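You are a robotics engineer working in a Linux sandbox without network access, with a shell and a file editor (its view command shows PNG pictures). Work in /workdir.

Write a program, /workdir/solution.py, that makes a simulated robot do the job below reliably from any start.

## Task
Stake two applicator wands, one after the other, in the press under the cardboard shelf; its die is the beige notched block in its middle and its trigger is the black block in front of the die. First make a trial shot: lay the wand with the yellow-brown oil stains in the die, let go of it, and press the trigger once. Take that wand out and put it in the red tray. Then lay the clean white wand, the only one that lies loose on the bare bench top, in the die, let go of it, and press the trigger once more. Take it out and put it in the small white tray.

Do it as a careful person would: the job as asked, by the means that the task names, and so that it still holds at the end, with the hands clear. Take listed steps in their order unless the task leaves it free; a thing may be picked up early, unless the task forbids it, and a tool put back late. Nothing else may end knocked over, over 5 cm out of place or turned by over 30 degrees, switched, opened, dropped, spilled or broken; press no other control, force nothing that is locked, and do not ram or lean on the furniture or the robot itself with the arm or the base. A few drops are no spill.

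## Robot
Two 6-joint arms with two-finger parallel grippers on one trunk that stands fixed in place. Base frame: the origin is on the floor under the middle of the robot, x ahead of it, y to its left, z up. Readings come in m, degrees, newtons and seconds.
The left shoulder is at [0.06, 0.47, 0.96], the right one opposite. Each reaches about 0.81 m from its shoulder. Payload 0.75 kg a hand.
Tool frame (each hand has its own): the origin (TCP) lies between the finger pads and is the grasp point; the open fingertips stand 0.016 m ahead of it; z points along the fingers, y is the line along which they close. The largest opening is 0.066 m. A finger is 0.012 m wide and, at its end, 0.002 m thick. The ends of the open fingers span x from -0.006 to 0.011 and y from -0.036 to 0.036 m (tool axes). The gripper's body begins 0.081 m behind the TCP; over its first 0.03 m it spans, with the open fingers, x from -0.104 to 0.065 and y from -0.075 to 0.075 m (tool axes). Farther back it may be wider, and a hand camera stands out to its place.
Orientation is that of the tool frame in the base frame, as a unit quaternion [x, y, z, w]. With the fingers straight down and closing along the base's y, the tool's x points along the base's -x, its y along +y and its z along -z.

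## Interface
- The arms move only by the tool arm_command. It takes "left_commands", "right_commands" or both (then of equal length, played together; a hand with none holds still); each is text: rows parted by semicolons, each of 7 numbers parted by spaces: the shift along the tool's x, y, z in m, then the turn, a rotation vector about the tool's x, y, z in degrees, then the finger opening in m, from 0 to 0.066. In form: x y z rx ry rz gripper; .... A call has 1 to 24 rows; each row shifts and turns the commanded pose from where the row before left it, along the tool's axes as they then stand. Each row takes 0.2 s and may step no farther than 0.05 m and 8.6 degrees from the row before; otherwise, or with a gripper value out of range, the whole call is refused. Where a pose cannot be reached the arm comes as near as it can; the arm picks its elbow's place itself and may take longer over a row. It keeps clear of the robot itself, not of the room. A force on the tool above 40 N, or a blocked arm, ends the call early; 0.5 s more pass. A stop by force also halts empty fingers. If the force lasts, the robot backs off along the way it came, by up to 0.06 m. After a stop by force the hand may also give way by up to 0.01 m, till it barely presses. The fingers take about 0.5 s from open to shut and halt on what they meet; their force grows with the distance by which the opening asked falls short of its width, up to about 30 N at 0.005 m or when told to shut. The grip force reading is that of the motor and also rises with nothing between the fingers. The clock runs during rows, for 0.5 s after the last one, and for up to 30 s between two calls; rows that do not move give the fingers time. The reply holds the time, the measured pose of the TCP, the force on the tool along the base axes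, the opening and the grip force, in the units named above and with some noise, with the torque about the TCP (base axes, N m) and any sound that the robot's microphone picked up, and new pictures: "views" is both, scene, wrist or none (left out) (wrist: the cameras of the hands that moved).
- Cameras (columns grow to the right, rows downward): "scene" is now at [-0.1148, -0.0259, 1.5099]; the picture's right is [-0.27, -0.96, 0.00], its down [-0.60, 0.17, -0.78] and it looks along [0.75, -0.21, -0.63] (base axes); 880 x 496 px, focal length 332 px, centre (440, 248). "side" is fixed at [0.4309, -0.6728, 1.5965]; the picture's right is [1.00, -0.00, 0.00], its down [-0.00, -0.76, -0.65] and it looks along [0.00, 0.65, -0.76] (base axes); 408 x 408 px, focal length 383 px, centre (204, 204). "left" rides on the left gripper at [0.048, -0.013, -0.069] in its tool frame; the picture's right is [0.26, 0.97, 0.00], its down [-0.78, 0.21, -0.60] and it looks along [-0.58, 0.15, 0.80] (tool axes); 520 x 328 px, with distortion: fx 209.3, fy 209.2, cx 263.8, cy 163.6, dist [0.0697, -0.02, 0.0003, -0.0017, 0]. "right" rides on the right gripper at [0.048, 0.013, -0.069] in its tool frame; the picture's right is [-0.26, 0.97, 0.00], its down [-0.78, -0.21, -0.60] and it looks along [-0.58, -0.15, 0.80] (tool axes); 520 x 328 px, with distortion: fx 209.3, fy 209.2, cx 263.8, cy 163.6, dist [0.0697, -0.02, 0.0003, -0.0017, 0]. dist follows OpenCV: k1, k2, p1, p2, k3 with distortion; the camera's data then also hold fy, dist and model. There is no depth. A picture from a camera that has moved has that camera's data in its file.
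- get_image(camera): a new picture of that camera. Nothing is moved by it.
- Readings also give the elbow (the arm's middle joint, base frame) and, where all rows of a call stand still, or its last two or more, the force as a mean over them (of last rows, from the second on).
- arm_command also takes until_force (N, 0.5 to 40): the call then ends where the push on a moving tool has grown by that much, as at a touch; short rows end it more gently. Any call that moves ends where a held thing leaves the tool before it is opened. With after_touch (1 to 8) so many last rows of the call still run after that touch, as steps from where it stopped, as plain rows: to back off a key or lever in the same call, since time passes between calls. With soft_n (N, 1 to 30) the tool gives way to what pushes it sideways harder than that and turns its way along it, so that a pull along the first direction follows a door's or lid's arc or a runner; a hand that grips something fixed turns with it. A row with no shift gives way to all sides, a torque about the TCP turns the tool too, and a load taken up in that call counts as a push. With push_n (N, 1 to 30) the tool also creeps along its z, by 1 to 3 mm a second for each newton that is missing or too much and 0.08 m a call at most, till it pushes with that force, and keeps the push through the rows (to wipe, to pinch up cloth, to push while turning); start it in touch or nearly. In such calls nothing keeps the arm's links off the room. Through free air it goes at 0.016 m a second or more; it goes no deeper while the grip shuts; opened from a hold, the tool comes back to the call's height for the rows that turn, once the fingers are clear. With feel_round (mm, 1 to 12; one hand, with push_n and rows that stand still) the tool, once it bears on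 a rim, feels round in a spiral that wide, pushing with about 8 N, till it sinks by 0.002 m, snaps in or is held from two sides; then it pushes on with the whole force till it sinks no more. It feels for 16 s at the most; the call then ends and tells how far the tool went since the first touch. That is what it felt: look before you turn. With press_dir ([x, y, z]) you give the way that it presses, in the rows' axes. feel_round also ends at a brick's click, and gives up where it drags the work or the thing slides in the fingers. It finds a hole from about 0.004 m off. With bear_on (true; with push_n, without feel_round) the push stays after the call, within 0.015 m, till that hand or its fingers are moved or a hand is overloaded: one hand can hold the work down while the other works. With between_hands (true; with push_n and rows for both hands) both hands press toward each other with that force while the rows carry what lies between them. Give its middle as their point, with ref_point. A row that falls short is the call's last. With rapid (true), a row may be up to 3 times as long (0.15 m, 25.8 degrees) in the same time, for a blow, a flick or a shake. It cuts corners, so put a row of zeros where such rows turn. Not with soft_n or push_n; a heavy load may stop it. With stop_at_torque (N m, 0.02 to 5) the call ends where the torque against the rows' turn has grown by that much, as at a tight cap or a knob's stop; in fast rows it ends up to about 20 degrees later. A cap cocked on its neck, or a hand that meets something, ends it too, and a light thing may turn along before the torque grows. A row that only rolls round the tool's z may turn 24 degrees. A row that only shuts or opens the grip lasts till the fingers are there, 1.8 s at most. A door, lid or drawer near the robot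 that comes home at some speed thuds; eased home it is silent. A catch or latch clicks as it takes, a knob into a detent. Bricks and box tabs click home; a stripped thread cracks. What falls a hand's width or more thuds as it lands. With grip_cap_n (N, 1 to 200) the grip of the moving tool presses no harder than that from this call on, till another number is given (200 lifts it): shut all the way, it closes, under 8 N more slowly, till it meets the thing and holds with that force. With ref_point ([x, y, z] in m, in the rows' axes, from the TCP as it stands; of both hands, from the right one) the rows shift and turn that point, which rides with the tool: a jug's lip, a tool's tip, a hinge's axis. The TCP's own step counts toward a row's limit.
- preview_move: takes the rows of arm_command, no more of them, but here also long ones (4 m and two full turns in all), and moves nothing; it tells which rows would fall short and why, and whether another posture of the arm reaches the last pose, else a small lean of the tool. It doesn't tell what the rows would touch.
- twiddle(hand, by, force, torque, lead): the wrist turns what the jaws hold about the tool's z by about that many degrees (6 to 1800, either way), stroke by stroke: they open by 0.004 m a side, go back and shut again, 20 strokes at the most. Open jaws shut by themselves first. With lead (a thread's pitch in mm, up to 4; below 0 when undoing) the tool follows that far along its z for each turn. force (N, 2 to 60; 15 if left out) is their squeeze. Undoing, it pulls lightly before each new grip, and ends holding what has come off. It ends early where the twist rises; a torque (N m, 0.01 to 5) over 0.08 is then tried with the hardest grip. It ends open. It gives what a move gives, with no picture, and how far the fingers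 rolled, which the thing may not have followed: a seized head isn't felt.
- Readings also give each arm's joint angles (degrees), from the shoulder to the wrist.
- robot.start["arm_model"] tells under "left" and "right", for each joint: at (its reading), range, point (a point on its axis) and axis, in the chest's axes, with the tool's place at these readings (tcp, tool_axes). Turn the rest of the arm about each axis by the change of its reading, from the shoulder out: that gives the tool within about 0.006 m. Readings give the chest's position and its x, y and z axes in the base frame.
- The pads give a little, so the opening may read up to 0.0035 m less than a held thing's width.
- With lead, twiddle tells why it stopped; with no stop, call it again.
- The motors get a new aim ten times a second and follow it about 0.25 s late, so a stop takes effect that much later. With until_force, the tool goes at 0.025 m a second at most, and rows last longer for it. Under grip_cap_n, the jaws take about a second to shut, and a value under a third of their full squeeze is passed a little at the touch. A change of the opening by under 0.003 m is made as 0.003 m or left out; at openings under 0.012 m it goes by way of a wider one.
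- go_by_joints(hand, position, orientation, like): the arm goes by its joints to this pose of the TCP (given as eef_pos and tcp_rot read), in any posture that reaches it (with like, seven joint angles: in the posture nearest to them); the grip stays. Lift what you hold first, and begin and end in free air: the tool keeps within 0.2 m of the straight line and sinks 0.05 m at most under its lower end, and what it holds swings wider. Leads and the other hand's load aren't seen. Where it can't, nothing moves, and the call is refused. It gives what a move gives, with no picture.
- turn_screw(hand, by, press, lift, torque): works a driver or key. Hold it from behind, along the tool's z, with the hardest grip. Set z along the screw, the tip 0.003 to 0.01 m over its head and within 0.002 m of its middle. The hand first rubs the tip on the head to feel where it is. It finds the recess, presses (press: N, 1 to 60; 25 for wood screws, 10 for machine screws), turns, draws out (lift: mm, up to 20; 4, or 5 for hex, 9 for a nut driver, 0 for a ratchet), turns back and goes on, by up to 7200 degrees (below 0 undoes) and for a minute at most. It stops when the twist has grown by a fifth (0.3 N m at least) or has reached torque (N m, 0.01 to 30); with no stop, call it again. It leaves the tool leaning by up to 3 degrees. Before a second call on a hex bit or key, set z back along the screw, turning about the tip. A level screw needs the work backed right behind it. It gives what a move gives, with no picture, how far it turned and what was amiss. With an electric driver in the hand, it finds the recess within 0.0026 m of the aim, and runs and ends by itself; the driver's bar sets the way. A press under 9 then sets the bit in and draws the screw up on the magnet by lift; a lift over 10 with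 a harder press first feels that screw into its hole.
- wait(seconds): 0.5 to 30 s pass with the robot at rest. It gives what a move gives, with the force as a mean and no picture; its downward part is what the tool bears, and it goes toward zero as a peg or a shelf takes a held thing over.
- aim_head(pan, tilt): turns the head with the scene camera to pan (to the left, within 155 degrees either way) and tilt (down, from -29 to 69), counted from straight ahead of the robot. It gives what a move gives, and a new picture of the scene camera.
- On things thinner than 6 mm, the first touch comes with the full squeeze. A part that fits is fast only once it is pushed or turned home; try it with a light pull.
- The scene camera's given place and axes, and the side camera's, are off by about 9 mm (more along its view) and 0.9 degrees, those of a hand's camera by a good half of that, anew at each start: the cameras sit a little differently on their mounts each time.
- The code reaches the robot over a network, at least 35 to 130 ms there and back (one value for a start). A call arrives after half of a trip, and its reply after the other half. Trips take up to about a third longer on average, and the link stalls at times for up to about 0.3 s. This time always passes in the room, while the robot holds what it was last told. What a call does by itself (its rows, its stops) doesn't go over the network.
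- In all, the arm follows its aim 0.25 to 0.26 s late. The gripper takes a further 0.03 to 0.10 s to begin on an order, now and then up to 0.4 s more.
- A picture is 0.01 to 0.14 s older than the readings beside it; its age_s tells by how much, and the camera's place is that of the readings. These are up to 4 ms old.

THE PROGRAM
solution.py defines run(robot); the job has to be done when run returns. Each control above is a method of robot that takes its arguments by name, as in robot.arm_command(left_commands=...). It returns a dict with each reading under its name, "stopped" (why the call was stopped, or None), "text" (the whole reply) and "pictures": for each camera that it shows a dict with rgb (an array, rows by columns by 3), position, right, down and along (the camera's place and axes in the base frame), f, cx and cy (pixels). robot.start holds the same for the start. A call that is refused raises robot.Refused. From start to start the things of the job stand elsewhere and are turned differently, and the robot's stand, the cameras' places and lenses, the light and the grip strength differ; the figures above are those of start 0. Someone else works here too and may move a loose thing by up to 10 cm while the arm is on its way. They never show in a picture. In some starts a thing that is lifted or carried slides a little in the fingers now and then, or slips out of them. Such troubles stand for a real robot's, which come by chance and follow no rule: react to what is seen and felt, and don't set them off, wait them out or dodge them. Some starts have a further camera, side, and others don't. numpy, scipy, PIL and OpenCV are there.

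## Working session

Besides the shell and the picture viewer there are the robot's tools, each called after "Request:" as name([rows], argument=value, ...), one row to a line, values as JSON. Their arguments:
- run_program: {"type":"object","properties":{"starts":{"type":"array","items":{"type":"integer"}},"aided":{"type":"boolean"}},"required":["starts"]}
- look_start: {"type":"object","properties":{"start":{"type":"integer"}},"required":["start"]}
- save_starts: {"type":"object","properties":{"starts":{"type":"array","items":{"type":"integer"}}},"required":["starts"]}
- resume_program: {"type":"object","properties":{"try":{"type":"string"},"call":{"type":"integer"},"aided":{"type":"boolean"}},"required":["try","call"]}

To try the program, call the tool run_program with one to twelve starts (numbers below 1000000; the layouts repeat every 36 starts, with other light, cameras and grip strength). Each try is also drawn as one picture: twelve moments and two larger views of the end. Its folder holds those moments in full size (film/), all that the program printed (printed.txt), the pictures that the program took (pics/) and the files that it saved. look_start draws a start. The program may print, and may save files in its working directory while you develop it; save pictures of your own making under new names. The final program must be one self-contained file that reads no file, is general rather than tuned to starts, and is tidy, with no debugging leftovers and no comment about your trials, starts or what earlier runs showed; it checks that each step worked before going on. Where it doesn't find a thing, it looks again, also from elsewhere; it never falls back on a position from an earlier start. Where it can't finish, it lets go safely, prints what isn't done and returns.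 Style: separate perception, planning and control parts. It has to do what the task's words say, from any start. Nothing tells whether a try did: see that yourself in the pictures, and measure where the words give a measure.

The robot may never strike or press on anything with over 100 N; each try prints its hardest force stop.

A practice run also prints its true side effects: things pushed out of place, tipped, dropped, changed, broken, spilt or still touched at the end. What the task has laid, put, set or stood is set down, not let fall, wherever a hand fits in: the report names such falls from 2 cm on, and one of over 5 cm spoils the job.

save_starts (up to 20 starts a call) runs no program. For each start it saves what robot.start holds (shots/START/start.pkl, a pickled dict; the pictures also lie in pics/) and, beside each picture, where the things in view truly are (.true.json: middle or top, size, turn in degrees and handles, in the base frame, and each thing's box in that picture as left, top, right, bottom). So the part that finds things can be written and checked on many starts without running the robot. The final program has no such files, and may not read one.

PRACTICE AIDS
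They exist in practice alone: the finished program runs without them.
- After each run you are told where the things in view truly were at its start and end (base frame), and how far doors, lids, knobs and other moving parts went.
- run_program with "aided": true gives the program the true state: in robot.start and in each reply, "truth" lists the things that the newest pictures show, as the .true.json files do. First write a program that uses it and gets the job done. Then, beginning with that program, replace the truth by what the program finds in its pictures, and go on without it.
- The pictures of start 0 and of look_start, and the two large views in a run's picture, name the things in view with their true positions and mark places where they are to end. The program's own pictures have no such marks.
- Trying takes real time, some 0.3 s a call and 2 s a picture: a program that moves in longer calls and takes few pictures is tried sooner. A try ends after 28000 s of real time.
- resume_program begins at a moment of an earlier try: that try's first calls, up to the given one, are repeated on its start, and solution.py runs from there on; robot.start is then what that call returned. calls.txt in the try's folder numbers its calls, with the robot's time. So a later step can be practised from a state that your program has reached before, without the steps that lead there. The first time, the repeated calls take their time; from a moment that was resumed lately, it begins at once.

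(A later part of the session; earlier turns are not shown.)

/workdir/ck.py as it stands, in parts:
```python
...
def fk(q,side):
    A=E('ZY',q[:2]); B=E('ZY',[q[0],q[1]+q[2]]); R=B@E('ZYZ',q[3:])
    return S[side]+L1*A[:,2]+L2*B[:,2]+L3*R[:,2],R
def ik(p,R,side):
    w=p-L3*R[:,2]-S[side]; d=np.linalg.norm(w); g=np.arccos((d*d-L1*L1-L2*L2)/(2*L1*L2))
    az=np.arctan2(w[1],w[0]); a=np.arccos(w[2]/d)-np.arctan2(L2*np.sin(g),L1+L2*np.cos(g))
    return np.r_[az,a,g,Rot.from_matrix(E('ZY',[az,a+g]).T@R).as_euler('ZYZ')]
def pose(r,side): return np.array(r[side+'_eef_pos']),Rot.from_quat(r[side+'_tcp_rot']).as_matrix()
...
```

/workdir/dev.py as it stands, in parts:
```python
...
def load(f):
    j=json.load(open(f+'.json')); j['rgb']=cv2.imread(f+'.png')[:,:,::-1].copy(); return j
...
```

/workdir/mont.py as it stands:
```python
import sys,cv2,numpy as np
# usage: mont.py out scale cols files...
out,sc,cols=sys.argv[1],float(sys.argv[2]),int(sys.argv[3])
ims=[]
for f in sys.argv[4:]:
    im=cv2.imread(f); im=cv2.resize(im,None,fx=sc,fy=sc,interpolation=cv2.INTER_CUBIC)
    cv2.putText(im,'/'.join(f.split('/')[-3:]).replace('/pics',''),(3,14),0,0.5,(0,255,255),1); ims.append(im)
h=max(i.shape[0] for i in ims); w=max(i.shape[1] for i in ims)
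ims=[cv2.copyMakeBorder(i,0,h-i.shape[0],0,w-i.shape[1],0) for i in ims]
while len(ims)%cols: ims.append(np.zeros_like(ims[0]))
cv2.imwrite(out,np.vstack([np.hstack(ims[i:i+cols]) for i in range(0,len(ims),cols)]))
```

View /workdir/tmp/m.png

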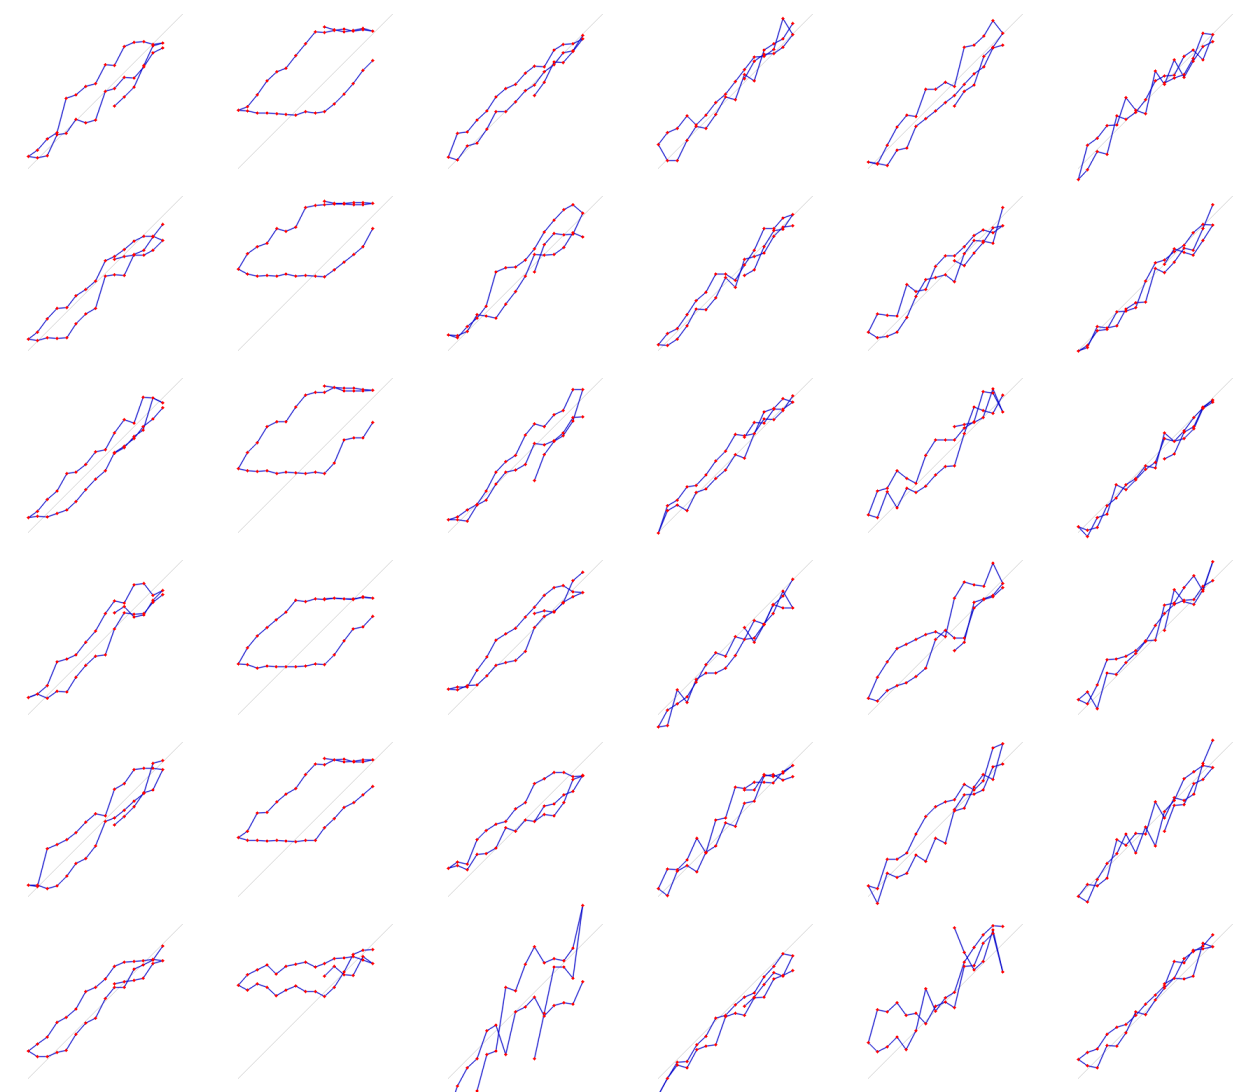

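```bash
cd /workdir; python3 - <<'E'
from ck import *
np.set_printoptions(precision=2,linewidth=200)
L=pickle.load(open(f'runs/007_start0/log.pkl','rb')); sd='right'
Es=[e for e in L if e['side']==sd and e['tag']=='fr']
qc=np.degrees([ik(e['cp'],e['cR'],sd) for e in Es]); qm=np.degrees([ik(*pose(e['r'],sd),sd) for e in Es])
for e,a,b in list(zip(Es,qc,qm))[4:]:
    q=ik(*pose(e['r'],sd),sd); J=np.array([np.r_[(fk(q+d*1e-5,sd)[0]-fk(q,sd)[0])/1e-5,Rot.from_matrix(fk(q+d*1e-5,sd)[1]@fk(q,sd)[1].T).as_rotvec()/1e-5] for d in np.eye(6)])
    tau=J@np.r_[e['r'][sd+'_contact_force'],e['r'][sd+'_wrist_torque']]
    print((a-qc[11])[0].round(1),a-b,np.array(e['r'][sd+'_joint angles'])[[0,1,3,4,5,6]],tau,round(e['r']['time'],1))
E
python3 mont.py tmp/m.png 1.2 3 $(python3 - <<'E'
import glob
for s in (0,4,11):
    f=sorted(glob.glob(f'runs/007_start{s}/pics/*right.png')); g=sorted(glob.glob(f'runs/007_start{s}/pics/*left.png'))
    print(f[-3],g[-1],g[-4]) if s else print(f[-3],f[-2],f[-1],g[-1],g[-2],g[-4])
E
)
```

```text
0.5 [ 0.03 -0.37  0.22  0.13  0.09 -0.31] [ 52.3  22.   96.9 -32.5  36.  -98.5] [ 0.16 -0.37 -2.91 -0.39 -1.75 -0.  ] 22.1
0.6 [ 0.1  -0.06  0.15  0.04  0.    0.04] [ 52.3  22.   97.1 -31.9  36.5 -98.7] [-0.33 -0.96 -1.62 -0.41 -0.8  -0.09] 22.9
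0.5 [ 0.02 -0.35  0.03 -0.75 -0.46  0.54] [ 52.3  22.   97.1 -31.7  36.6 -99.3] [-0.77  1.68  3.23  0.25  1.29 -0.04] 23.7
0.4 [-0.11 -0.55 -0.21 -0.1  -0.34 -0.07] [ 52.3  22.   97.  -32.4  36.4 -99.2] [-0.44  1.93  3.22  0.5   1.45  0.07] 24.5
0.3 [-0.2  -0.86 -0.31 -0.18 -0.35 -0.19] [ 52.3  22.   96.9 -32.7  36.1 -99.3] [-0.69  2.57  3.26  0.46  1.42  0.07] 25.3
0.2 [-0.26 -1.06 -0.13 -0.47 -0.52  0.1 ] [ 52.3  21.9  96.5 -32.8  36.1 -99.8] [0.51 2.73 3.24 0.59 1.07 0.03] 26.0
0.1 [-0.17 -1.27 -0.4  -0.36  0.11 -0.16] [ 52.1  21.9  96.5 -33.3  35.4 -99.8] [ 0.9   2.73  0.55  0.41 -0.33  0.11] 26.8
0.0 [-0.27 -1.54 -0.46 -0.29 -0.18 -0.32] [  52.1   21.9   96.3  -33.5   35.4 -100.1] [-0.31  4.23  2.81  0.53  0.44  0.11] 27.6
-0.1 [-0.18 -1.48 -0.43 -0.2  -0.23 -0.04] [  51.9   21.6   95.9  -33.7   35.2 -100.9] [-0.08  3.    1.23  0.3  -0.05  0.06] 28.5
-0.2 [-0.25 -1.41 -0.57 -0.24 -0.43  0.06] [  51.8   21.3   95.8  -34.    35.2 -101.3] [0.14 4.26 2.82 0.5  0.59 0.03] 29.3
-0.3 [-0.26 -1.33 -0.6  -0.15 -0.07 -0.01] [  51.8   20.9   95.8  -34.7   34.6 -101.1] [0.79 3.49 1.9  0.43 0.14 0.  ] 30.2
-0.4 [-0.33 -1.5  -0.48 -0.14 -0.3  -0.42] [  51.7   20.8   95.4  -34.7   34.6 -101.4] [-0.34  4.44  3.16  0.49  0.48  0.05] 30.9
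-0.5 [-0.06 -1.51 -0.49 -0.73 -0.25  0.47] [  51.4   20.7   95.   -34.5   34.6 -102.4] [ 0.38  4.35  2.77  0.39  0.57 -0.07] 31.7
-0.6 [-0.1  -1.4  -0.44 -0.64 -0.08  0.08] [  51.3   20.2   94.9  -35.1   33.8 -102.2] [ 1.03  3.02  0.84  0.47 -0.25  0.14] 32.5
-0.7 [-0.08 -1.35 -0.64 -0.8   0.12  0.36] [  51.3   20.    94.7  -35.2   33.8 -102.7] [-0.13  3.82  2.54  0.46  0.49  0.08] 33.3
-0.8 [-0.12 -1.49 -0.28 -0.73 -0.12  0.36] [  51.2   19.9   94.1  -35.6   33.8 -103. ] [ 1.27  3.47  0.97  0.35 -0.36 -0.  ] 34.1
-0.7 [-0.   -1.23  0.04  0.08  0.1  -0.41] [  51.2   19.8   94.1  -36.    33.7 -102.1] [ 0.12  0.99 -3.31 -0.34 -2.19  0.04] 34.9
-0.6 [ 0.07 -0.93 -0.07  0.38  0.35 -0.33] [  51.2   19.8   94.4  -36.    33.7 -101.8] [ 0.88  0.25 -3.7  -0.33 -2.17  0.  ] 35.6
-0.5 [-0.05 -0.67  0.11  0.03  0.23 -0.43] [  51.4   19.8   94.5  -35.5   34.  -101.4] [ 0.05 -0.28 -3.49 -0.43 -2.06  0.  ] 36.4
-0.4 [ 0.04 -0.4  -0.01 -0.1   0.39 -0.13] [  51.4   19.8   94.8  -34.9   34.1 -101.6] [ 0.62 -0.44 -3.03 -0.39 -1.79 -0.08] 37.2
-0.3 [-0.01 -0.14 -0.21  0.26  0.14 -0.7 ] [  51.5   19.8   95.2  -34.8   34.5 -100.9] [-0.12  0.67  0.6  -0.05 -0.01 -0.08] 38.1
-0.2 [ 0.13  0.12  0.05  0.14  0.17 -0.01] [  51.5   19.8   95.2  -34.6   34.7 -100.9] [ 0.27 -1.73 -3.11 -0.47 -1.18 -0.06] 38.9
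-0.1 [ 0.2   0.28  0.03 -0.12  0.21  0.41] [  51.6   19.8   95.6  -34.2   34.8 -100.9] [ 0.54 -1.44 -2.3  -0.34 -1.03 -0.08] 39.7
0.0 [ 0.    0.58 -0.    0.26  0.24 -0.62] [ 51.8  19.8  95.8 -34.   35.  -99.9] [-0.19 -2.26 -2.67 -0.3  -1.07  0.08] 40.5
0.1 [ 0.07  0.78  0.09 -0.21  0.3   0.09] [  51.9   19.9   96.   -33.4   35.2 -100.1] [ 0.08 -3.11 -2.88 -0.49 -0.97 -0.05] 41.3
0.2 [ 0.06  0.83 -0.    0.28  0.26 -0.36] [ 51.9  20.   96.3 -33.2  35.4 -99.7] [ 0.15 -2.39 -2.28 -0.45 -0.88 -0.12] 42.0
0.3 [ 0.16  0.82  0.07 -0.37  0.25  0.49] [ 52.   20.3  96.6 -32.7  35.5 -99.8] [-0.17 -2.57 -2.39 -0.43 -0.67 -0.05] 42.8
0.4 [ 0.15  0.81  0.01 -0.28  0.3   0.28] [ 52.1  20.6  96.8 -32.5  35.8 -99.3] [-0.43 -3.04 -3.08 -0.59 -1.03 -0.04] 43.6
0.5 [ 0.1   0.71  0.2  -0.13  0.1   0.11] [ 52.3  20.9  96.9 -32.3  36.  -98.8] [ 0.19 -3.04 -2.9  -0.46 -1.06 -0.07] 44.4
0.6 [ 0.15  0.71  0.05 -0.31  0.24  0.26] [ 52.3  21.2  97.3 -31.6  36.2 -98.9] [-0.72 -1.63 -0.48 -0.27  0.08 -0.04] 45.2
```

View /workdir/tmp/m.png

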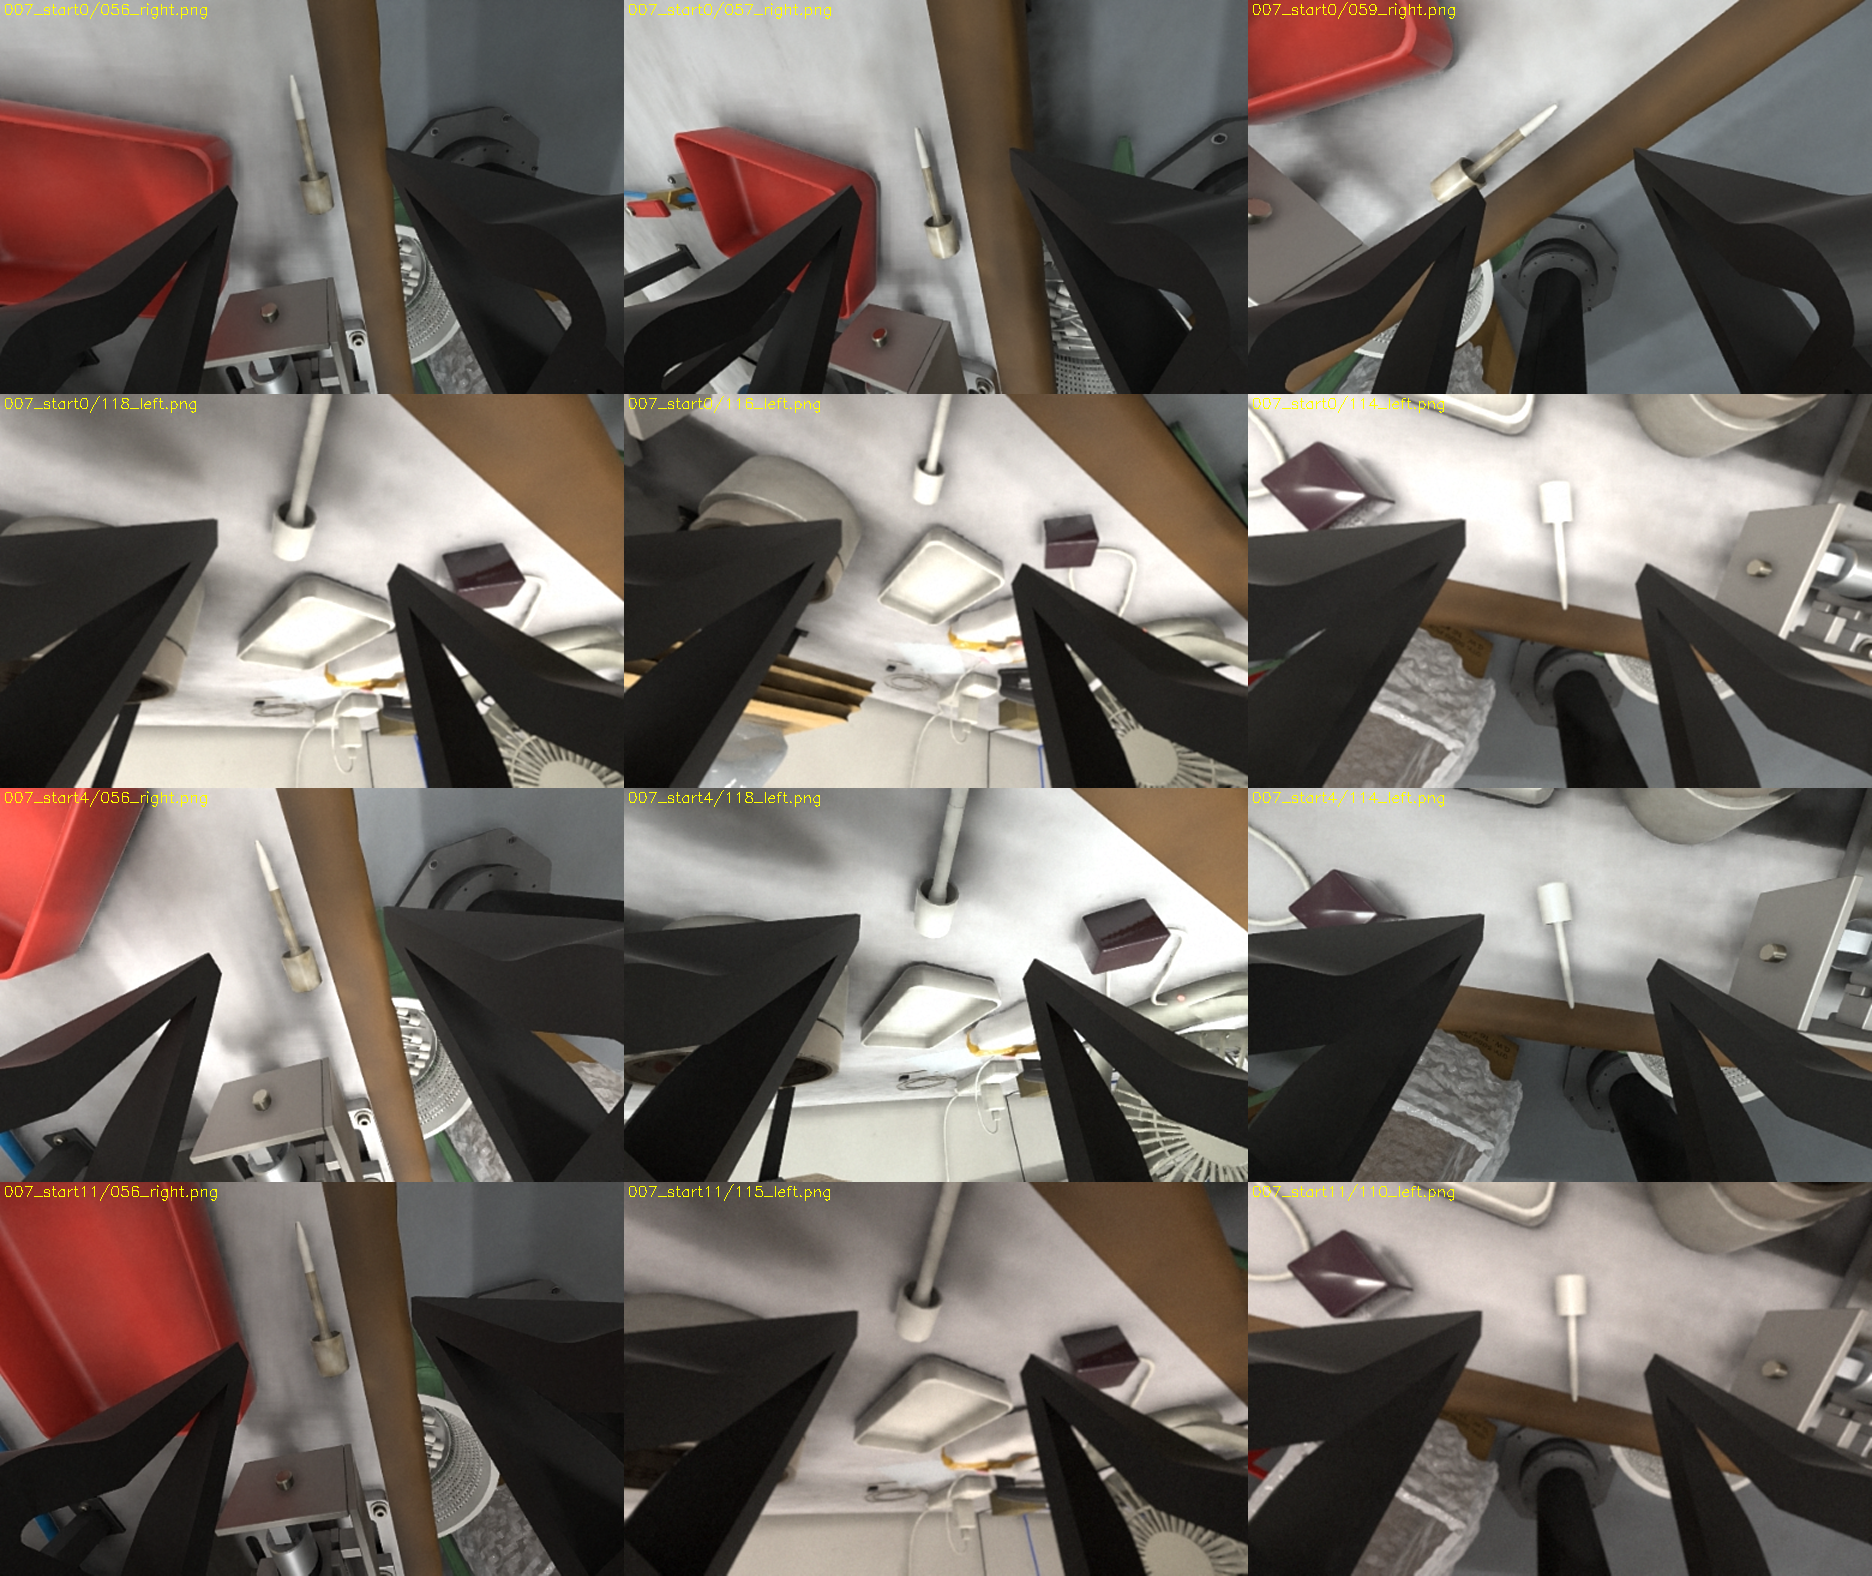

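```bash
cd /workdir; ls; echo; cat lib1.py; echo ------; cat body.py
```

```text
ba0.py
ba1.py
body.py
ck.py
crop.py
dev.py
fr.py
kin.py
lib0.py
lib1.py
mont.py
pics
runs
shots
solution.py
start0
tmp
tools_dump.py
tri.py

import numpy as np, cv2, pickle
from scipy.spatial.transform import Rotation as Rot
np.set_printoptions(precision=4, suppress=True, linewidth=160)
S={'left':np.array([.06,.47,.96]),'right':np.array([.06,-.47,.96])}; L1,L2,L3=.3059,.3,.1997
def E(s,a): return Rot.from_euler(s,a).as_matrix()
def fk(q,side):
    A=E('ZY',q[:2]); B=E('ZY',[q[0],q[1]+q[2]]); R=B@E('ZYZ',q[3:])
    return S[side]+L1*A[:,2]+L2*B[:,2]+L3*R[:,2],R
def ik(p,R,side):
    w=p-L3*R[:,2]-S[side]; d=np.linalg.norm(w); g=np.arccos((d*d-L1*L1-L2*L2)/(2*L1*L2))
    az=np.arctan2(w[1],w[0]); a=np.arccos(w[2]/d)-np.arctan2(L2*np.sin(g),L1+L2*np.cos(g))
    if np.isnan(g): return np.full(6,np.nan)
    return np.r_[az,a,g,Rot.from_matrix(E('ZY',[az,a+g]).T@R).as_euler('ZYZ')]
def att(yaw, pitch=0., roll=0.):
    return Rot.from_euler('ZXY',[yaw,roll,-pitch],degrees=True).as_matrix()@np.diag([1.,-1.,-1.])
LOG=[]
def dump(): pickle.dump(LOG,open('log.pkl','wb'))
class Arm:
    def __init__(s,robot,side):
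        s.robot=robot; s.side=side; s.last=robot.start; s.grip=0.066
        s.cp,s.cR=s.pose(); s.a=np.array([-180. if side=='right' else 180.,0,0])
    def pose(s):
        return np.array(s.last[s.side+'_eef_pos']),Rot.from_quat(s.last[s.side+'_tcp_rot']).as_matrix()
    def send(s,poses,tag='',**kw):
        for i in range(0,len(poses),24):
            rows=[]
            for p,R in poses[i:i+24]:
                rows.append(list(s.cR.T@(p-s.cp))+list(np.degrees(Rot.from_matrix(s.cR.T@R).as_rotvec()))+[s.grip])
                s.cp,s.cR=p,R
            txt='; '.join(' '.join('%.6f'%v for v in r) for r in rows)
            k=dict(kw)
            if i+24<len(poses): k.pop('views',None)
            s.last=s.robot.arm_command(**{s.side+'_commands':txt},**k)
            LOG.append(dict(side=s.side,tag=tag,cp=s.cp,cR=s.cR,r=s.last))
            if s.last['stopped'] or 'out of reach' in s.last['text']:
                print('STOP',s.side,tag,s.last['stopped'],s.cp); s.cp,s.cR=s.pose(); break
        return s.last
    def go(s,p=None,a=None,grip=None,step=0.04,hold=0,**kw):
        if grip is not None: s.grip=grip
        p=s.cp.copy() if p is None else np.array(p,float)
        a=s.a if a is None else np.array(a,float)
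        n=int(max(1,np.ceil(np.linalg.norm(p-s.cp)/step),np.ceil(np.linalg.norm(a-s.a)/7)))
        poses=[(s.cp+(p-s.cp)*k/n,att(*(s.a+(a-s.a)*k/n))) for k in range(1,n+1)]
        Q=np.degrees([ik(*x,s.side) for x in poses])
        if not (np.all(Q[:,2]>20) and np.all(abs(Q[:,5])<170) and np.all(Q[:,4]>8) and np.all(Q[:,4]<120) and (n==1 or abs(np.diff(Q,axis=0)).max()<90)):
            print('SKIP',s.side,p,a,Q[-1].round(0)); return None
        r=s.send(poses+poses[-1:]*hold,**kw); s.a=a
        return r
def truth(r,name):
    for p in [r]:
        for t in p['truth']:
            if t['name']==name: return t
------
def run(robot):
    r=Arm(robot,'right'); l=Arm(robot,'left')
    die=np.array(truth(robot.start,'middle press die')['top'])
    o=die-[0.485,-0.043,0.787]
    V=dict(views='wrist',hold=1)
    l.go([0.30,0.40,1.08]); r.go([0.30,-0.40,1.08])
    x=robot.aim_head(pan=0,tilt=45); LOG.append(dict(side='',tag='head',r=x))
    for a,sg in ((r,-1),(l,1)):
        a.go([0.38,sg*0.22,1.0],(0,25,0))
        a.go(o+[0.45,-0.055+sg*.03,0.95],(0,40,-sg*15),**V,tag='press')
        a.go(o+[0.46,-0.05,0.87],(0,35,-sg*25),**V,tag='press')
        a.go(o+[0.47,-0.045,0.86],(0,35,-sg*25),grip=0.018,views='wrist',hold=3,tag='press')
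        a.go(o+[0.44,-0.05+sg*.04,0.93],(0,35,-sg*15),grip=0.0,views='wrist',hold=3,tag='press')
        q0=ik(a.cp,a.cR,a.side)
        for k in list(range(1,7))+list(range(5,-9,-1))+list(range(-7,7)):
            a.send([fk(q0+np.radians(k*np.array([.1,.25,.25,.3,.2,.3])),a.side)],tag='fr')
        a.send([fk(q0,a.side)])
        a.go(o+[0.44,-0.055+sg*0.25,0.95],(0,35,0),grip=0.066,**V,tag='bench')
        if sg<0:
            a.go(o+[0.46,-0.39,0.97],(-25,35,0),**V,tag='bench')
            a.go(o+[0.465,-0.37,0.88],(-90,15,0),**V,tag='wand')
            a.go(o+[0.465,-0.345,0.81],(-90,15,0),**V,tag='wand')
            a.go(o+[0.44,-0.36,0.81],(-90,15,25),**V,tag='wand')
            a.go(o+[0.44,-0.37,0.81],(-25,20,0),**V,tag='wand')
            a.go(o+[0.44,-0.37,0.95],(-25,20,0))
        else:
            a.go(o+[0.47,0.31,0.97],(15,35,0),**V,tag='bench')
            a.go(o+[0.48,0.27,0.83],(0,25,0),**V,tag='wand')
            a.go(o+[0.48,0.28,0.92],(90,0,0),**V,tag='wand')
            a.go(o+[0.48,0.275,0.86],(199,-20,0),**V,tag='wand')
            a.go(o+[0.50,0.272,0.80],(199,-20,-10),**V,tag='wand')
            a.go(o+[0.45,0.28,0.92],(199,-20,0))
        a.go([0.33,sg*0.36,1.05])
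    dump()
```

```bash
cd /workdir; cat dev.py; echo ------; cat ck.py; echo -----; cat mont.py; echo ----; cat crop.py
```

```text
import numpy as np, json, cv2, glob, pickle
from scipy.optimize import least_squares
from scipy.spatial.transform import Rotation as Rot
from scipy.ndimage import map_coordinates
np.set_printoptions(precision=4, suppress=True, linewidth=160)
def load(f):
    j=json.load(open(f+'.json')); j['rgb']=cv2.imread(f+'.png')[:,:,::-1].copy(); return j
class Cam:
    def __init__(s,j):
        R=np.array([j['right'],j['down'],j['along']]).T; U,_,V=np.linalg.svd(R)
        s.R=U@V; s.p=np.array(j['position'],float); s.j=j; s.rgb=j['rgb']; s.R0=s.R.copy(); s.p0=s.p.copy()
        s.f=np.array([j['f'],j.get('fy',j['f'])]); s.c=np.array([j['cx'],j['cy']]); s.k=np.array(j.get('dist',np.zeros(5)),float)
    def proj(s,P,p=None,R=None):
        Q=(P-(s.p if p is None else p))@(s.R if R is None else R)
        z=np.maximum(Q[...,2],1e-4); x=np.clip(Q[...,0]/z,-2,2); y=np.clip(Q[...,1]/z,-2,2); r2=x*x+y*y; k1,k2,p1,p2,k3=s.k
        g=1+np.minimum(r2,3)*(k1+np.minimum(r2,3)*k2)
        return np.stack([x*g+2*p1*x*y+p2*(r2+2*x*x),y*g+p1*(r2+2*y*y)+2*p2*x*y],-1)*s.f+s.c
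    def ray(s,uv):
        K=np.array([[s.f[0],0,s.c[0]],[0,s.f[1],s.c[1]],[0,0,1]])
        n=cv2.undistortPoints(np.array(uv,float).reshape(-1,1,2),K,s.k)[:,0]
        return np.c_[n,np.ones(len(n))]@s.R.T
    def onz(s,uv,z):
        d=s.ray(uv); return s.p+d*((z-s.p[2])/d[:,2])[:,None]
PAR={'xf': 0.5018, 'xr': 0.5202, 'zt': 0.8013, 'zn': 0.7934, 'zb': 0.7605, 'A0': -0.0175, 'A1': -0.0385, 'B0': -0.0467, 'B1': -0.0554, 'C0': -0.0603, 'C1': -0.0722, 'D0': -0.0782, 'D1': -0.0985, 'sf': 0.5373, 'sr': 0.5427, 'sl': -0.0366, 'sR': -0.081, 'sz': 0.8168, 'tf': 0.4624, 'tr': 0.4857, 'tl': -0.031, 'tR': -0.079, 'tz': 0.787}
def boxes(m):
    B=[[m['xf'],m['xr'],m[t+'1'],m[t+'0'],m['zn'],m['zt']] for t in 'ABCD']
    B+=[[m['xf'],m['xr'],m['D1'],m['A0'],m['zb'],m['zn']],[m['sf'],m['sr'],m['sR'],m['sl'],m['zb'],m['sz']],[m['tf'],m['tr'],m['tR'],m['tl'],m['zb'],m['tz']]]
    return np.array(B)
def samples(m,ref=PAR):
    P=[];D=[]
    for bi,(b,b0) in enumerate(zip(boxes(m),boxes(ref))):
        for ax in range(3):
            o=[a for a in range(3) if a!=ax]
            n=max(2,int((b0[2*ax+1]-b0[2*ax])/.0015))
            for i in (0,1):
                for j in (0,1):
                    if bi<4 and ax!=2 and j==0: continue
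                    if bi==4 and ax!=2 and j==1: continue
                    q=np.zeros((n,3)); q[:,o[0]]=b[2*o[0]+i]; q[:,o[1]]=b[2*o[1]+j]
                    q[:,ax]=b[2*ax]+(b[2*ax+1]-b[2*ax])*(np.arange(n)+1)/(n+1)
                    P.append(q); D.append(np.tile(np.eye(3)[ax],(n,1)))
    return np.vstack(P),np.vstack(D)
def visible(P,eye,B):
    d=eye-P; lo=B[:,0::2]+2e-5; hi=B[:,1::2]-2e-5
    t0=(lo[None]-P[:,None])/d[:,None]; t1=(hi[None]-P[:,None])/d[:,None]
    a=np.minimum(t0,t1).max(2); b=np.maximum(t0,t1).min(2)
    return ~((a<b)&(b>0)).any(1)
def search(c,P,D,r):
    uv=c.proj(P); t=c.proj(P+D*1e-4)-uv; t/=np.linalg.norm(t,axis=1)[:,None]; n=np.c_[-t[:,1],t[:,0]]
    if not hasattr(c,'g'):
        im=cv2.GaussianBlur(np.sqrt(c.rgb.astype(np.float32)+10),(0,0),0.8)
        c.g=(cv2.Sobel(im,-1,1,0)/8,cv2.Sobel(im,-1,0,1)/8)
    s=np.arange(-r,r+.01,.25); Q=(uv[:,None]+n[:,None]*s[None,:,None]).astype(np.float32)
    gx=cv2.remap(c.g[0],Q[...,0],Q[...,1],cv2.INTER_CUBIC); gy=cv2.remap(c.g[1],Q[...,0],Q[...,1],cv2.INTER_CUBIC)
    gn=np.linalg.norm(gx*n[:,0,None,None]+gy*n[:,1,None,None],axis=2); gt=np.linalg.norm(gx*t[:,0,None,None]+gy*t[:,1,None,None],axis=2)
    g=gn-gt; pk=np.zeros_like(g); pk[:,1:-1]=np.where((gn[:,1:-1]>=gn[:,2:])&(gn[:,1:-1]>gn[:,:-2]),g[:,1:-1],0)
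    i=np.argmax(np.minimum(pk,1.0)*np.exp(-.5*(s/r/.7)**2),1); st=pk[np.arange(len(P)),i]
    return uv+n*s[i][:,None],n,np.clip((st-.1)/.4,0,1)
def fit(c,m,rs=(8,5,3,2,1.5)):
    P0,D0=samples(m); B=boxes(m)
    for r in rs:
        v=visible(P0,c.p,B); P,D=P0[v],D0[v]
        q,n,w=search(c,P,D,r); ctr=P.mean(0)
        def pose(x):
            dR=Rot.from_rotvec(x[3:]).as_matrix(); return ctr+dR@(c.p-ctr)+x[:3],dR@c.R
        f=lambda x:np.r_[w*((c.proj(P,*pose(x))-q)*n).sum(1),x[:3]/.01,x[3:]/.05]
        s=least_squares(f,np.zeros(6),loss='cauchy',f_scale=max(.4,r/5),x_scale=[.001]*3+[.01]*3); c.p,c.R=pose(s.x)
    e=((c.proj(P)-q)*n).sum(1); c.obs=(v,q,n,w)
    return (w*(abs(e)<.7)).mean()
def coarse(c,m):
    P,D=samples(m); v=visible(P,c.p,boxes(m)); P,D=P[v],D[v]; ctr=P.mean(0)
    im=cv2.GaussianBlur(np.sqrt(c.rgb.astype(np.float32)+10),(0,0),1.3); gx,gy=cv2.Sobel(im,-1,1,0)/8,cv2.Sobel(im,-1,0,1)/8
    J=[(gx*gx-gy*gy).sum(2),(2*gx*gy).sum(2)]; nn=(gx*gx+gy*gy).sum(2)+.15**2; pad=70
    J=[cv2.copyMakeBorder(a/nn,200,200,200,200,0) for a in J]
    best=(-1,)
    view=ctr-c.p; dist=np.linalg.norm(view); view/=dist
    for a in np.radians([-6,-3,0,3,6]):
        for dz in np.array([-.16,-.12,-.08,-.04,0,.04,.08,.12,.16])*dist:
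            R=Rot.from_rotvec(view*a).as_matrix()@c.R; p=c.p+view*dz
            uv=c.proj(P,p,R); t=c.proj(P+D*1e-4,p,R)-uv; an=2*np.arctan2(t[:,1],t[:,0]); S=np.zeros((2*pad+1,)*2,np.float32)
            for (u,w_),cs,sn in zip(np.rint(uv).astype(int)[::2],-np.cos(an)[::2],-np.sin(an)[::2]):
                if -100<u<620 and -100<w_<428:
                    sl=np.s_[w_+200-pad:w_+201+pad,u+200-pad:u+201+pad]; S+=np.float32(cs)*J[0][sl]+np.float32(sn)*J[1][sl]
            _,mx,_,loc=cv2.minMaxLoc(S)
            if mx>best[0]: best=(mx,p,R,np.array(loc)-pad)
    _,c.p,c.R,sh=best
    uv=c.proj(P)+sh
    s=least_squares(lambda x:(c.proj(P,c.p+x)-uv).ravel(),np.zeros(3)); c.p=c.p+s.x
    return best[0]/len(P)*2
def draw(c,P,s=3,col=(0,0,255)):
    im=cv2.resize(c.rgb[:,:,::-1],None,fx=s,fy=s,interpolation=cv2.INTER_CUBIC)
    for u in c.proj(P): cv2.circle(im,tuple(np.rint(((u+.5)*s-.5)*8).astype(int).tolist()),8,col,-1,cv2.LINE_AA,3)
    return im
------
from dev import *
S={'left':np.array([.06,.47,.96]),'right':np.array([.06,-.47,.96])}; L1,L2,L3=.3059,.3,.1997
def E(s,a): return Rot.from_euler(s,a).as_matrix()
def fk(q,side):
    A=E('ZY',q[:2]); B=E('ZY',[q[0],q[1]+q[2]]); R=B@E('ZYZ',q[3:])
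    return S[side]+L1*A[:,2]+L2*B[:,2]+L3*R[:,2],R
def ik(p,R,side):
    w=p-L3*R[:,2]-S[side]; d=np.linalg.norm(w); g=np.arccos((d*d-L1*L1-L2*L2)/(2*L1*L2))
    az=np.arctan2(w[1],w[0]); a=np.arccos(w[2]/d)-np.arctan2(L2*np.sin(g),L1+L2*np.cos(g))
    return np.r_[az,a,g,Rot.from_matrix(E('ZY',[az,a+g]).T@R).as_euler('ZYZ')]
def pose(r,side): return np.array(r[side+'_eef_pos']),Rot.from_quat(r[side+'_tcp_rot']).as_matrix()
def mount(st,side):
    p,R=pose(st,side); c=Cam(st['pictures'][side]); return R.T@(c.p-p),R.T@c.R
if __name__=='__main__':
    st=pickle.load(open('shots/0/start.pkl','rb'))
    m,F,C=pickle.load(open('tmp/ba1.pkl','rb')); side='right'; t,M=mount(st,side); print(t,M.T)
    C=[c for f,c in zip(F,C) if f.endswith(side)]
    Q=[]
    for c in C:
        R=c.R0@M.T; Q.append(ik(c.p0-R@t,R,side))
    def res(x):
        r=[]
        for c,q in zip(C,Q):
            p,R=fk(q+x[:6],side); Rc=R@Rot.from_rotvec(x[9:12]).as_matrix()@M
            pc=p+R@(t+x[6:9]); ctr=np.array([.5,-.055,.79])
            r+=list((Rc@c.R.T@(ctr-c.p)+pc-ctr)*1000)+list(np.degrees(Rot.from_matrix(Rc@c.R.T).as_rotvec())*2)
        return np.r_[r,x[:6]/.05,x[6:9]/.005,x[9:]/.01]
    s=least_squares(res,np.zeros(12)); print(np.degrees(s.x[:6]),s.x[6:9]*1000,np.degrees(s.x[9:]))
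    print(np.c_[s.fun[:-12].reshape(-1,6)*[1,1,1,.5,.5,.5],np.degrees(Q)].round(1))
    L=pickle.load(open('runs/005_start0/log.pkl','rb')); last={}
    for e in L[:14]+L[16:25]:
        sd=e['side']; qm=ik(*pose(e['r'],sd),sd); qc=ik(e['cp'],e['cR'],sd)
        if sd in last: print(sd,'lag',np.degrees(qc-qm).round(2),'dq',np.degrees(qm-last[sd]).round(0))
        last[sd]=qm
-----
import sys,cv2,numpy as np
# usage: mont.py out scale cols files...
out,sc,cols=sys.argv[1],float(sys.argv[2]),int(sys.argv[3])
ims=[]
for f in sys.argv[4:]:
    im=cv2.imread(f); im=cv2.resize(im,None,fx=sc,fy=sc,interpolation=cv2.INTER_CUBIC)
    cv2.putText(im,'/'.join(f.split('/')[-3:]).replace('/pics',''),(3,14),0,0.5,(0,255,255),1); ims.append(im)
h=max(i.shape[0] for i in ims); w=max(i.shape[1] for i in ims)
ims=[cv2.copyMakeBorder(i,0,h-i.shape[0],0,w-i.shape[1],0) for i in ims]
while len(ims)%cols: ims.append(np.zeros_like(ims[0]))
cv2.imwrite(out,np.vstack([np.hstack(ims[i:i+cols]) for i in range(0,len(ims),cols)]))
----
import cv2,numpy as np
def crop(f,x0,y0,w,h,s,g=1.0,im=None):
    im=cv2.imread(f) if im is None else im
    a=cv2.resize(im[y0:y0+h,x0:x0+w],None,fx=s,fy=s,interpolation=cv2.INTER_CUBIC)
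    return (255*(a/255.)**g).astype(np.uint8)
```

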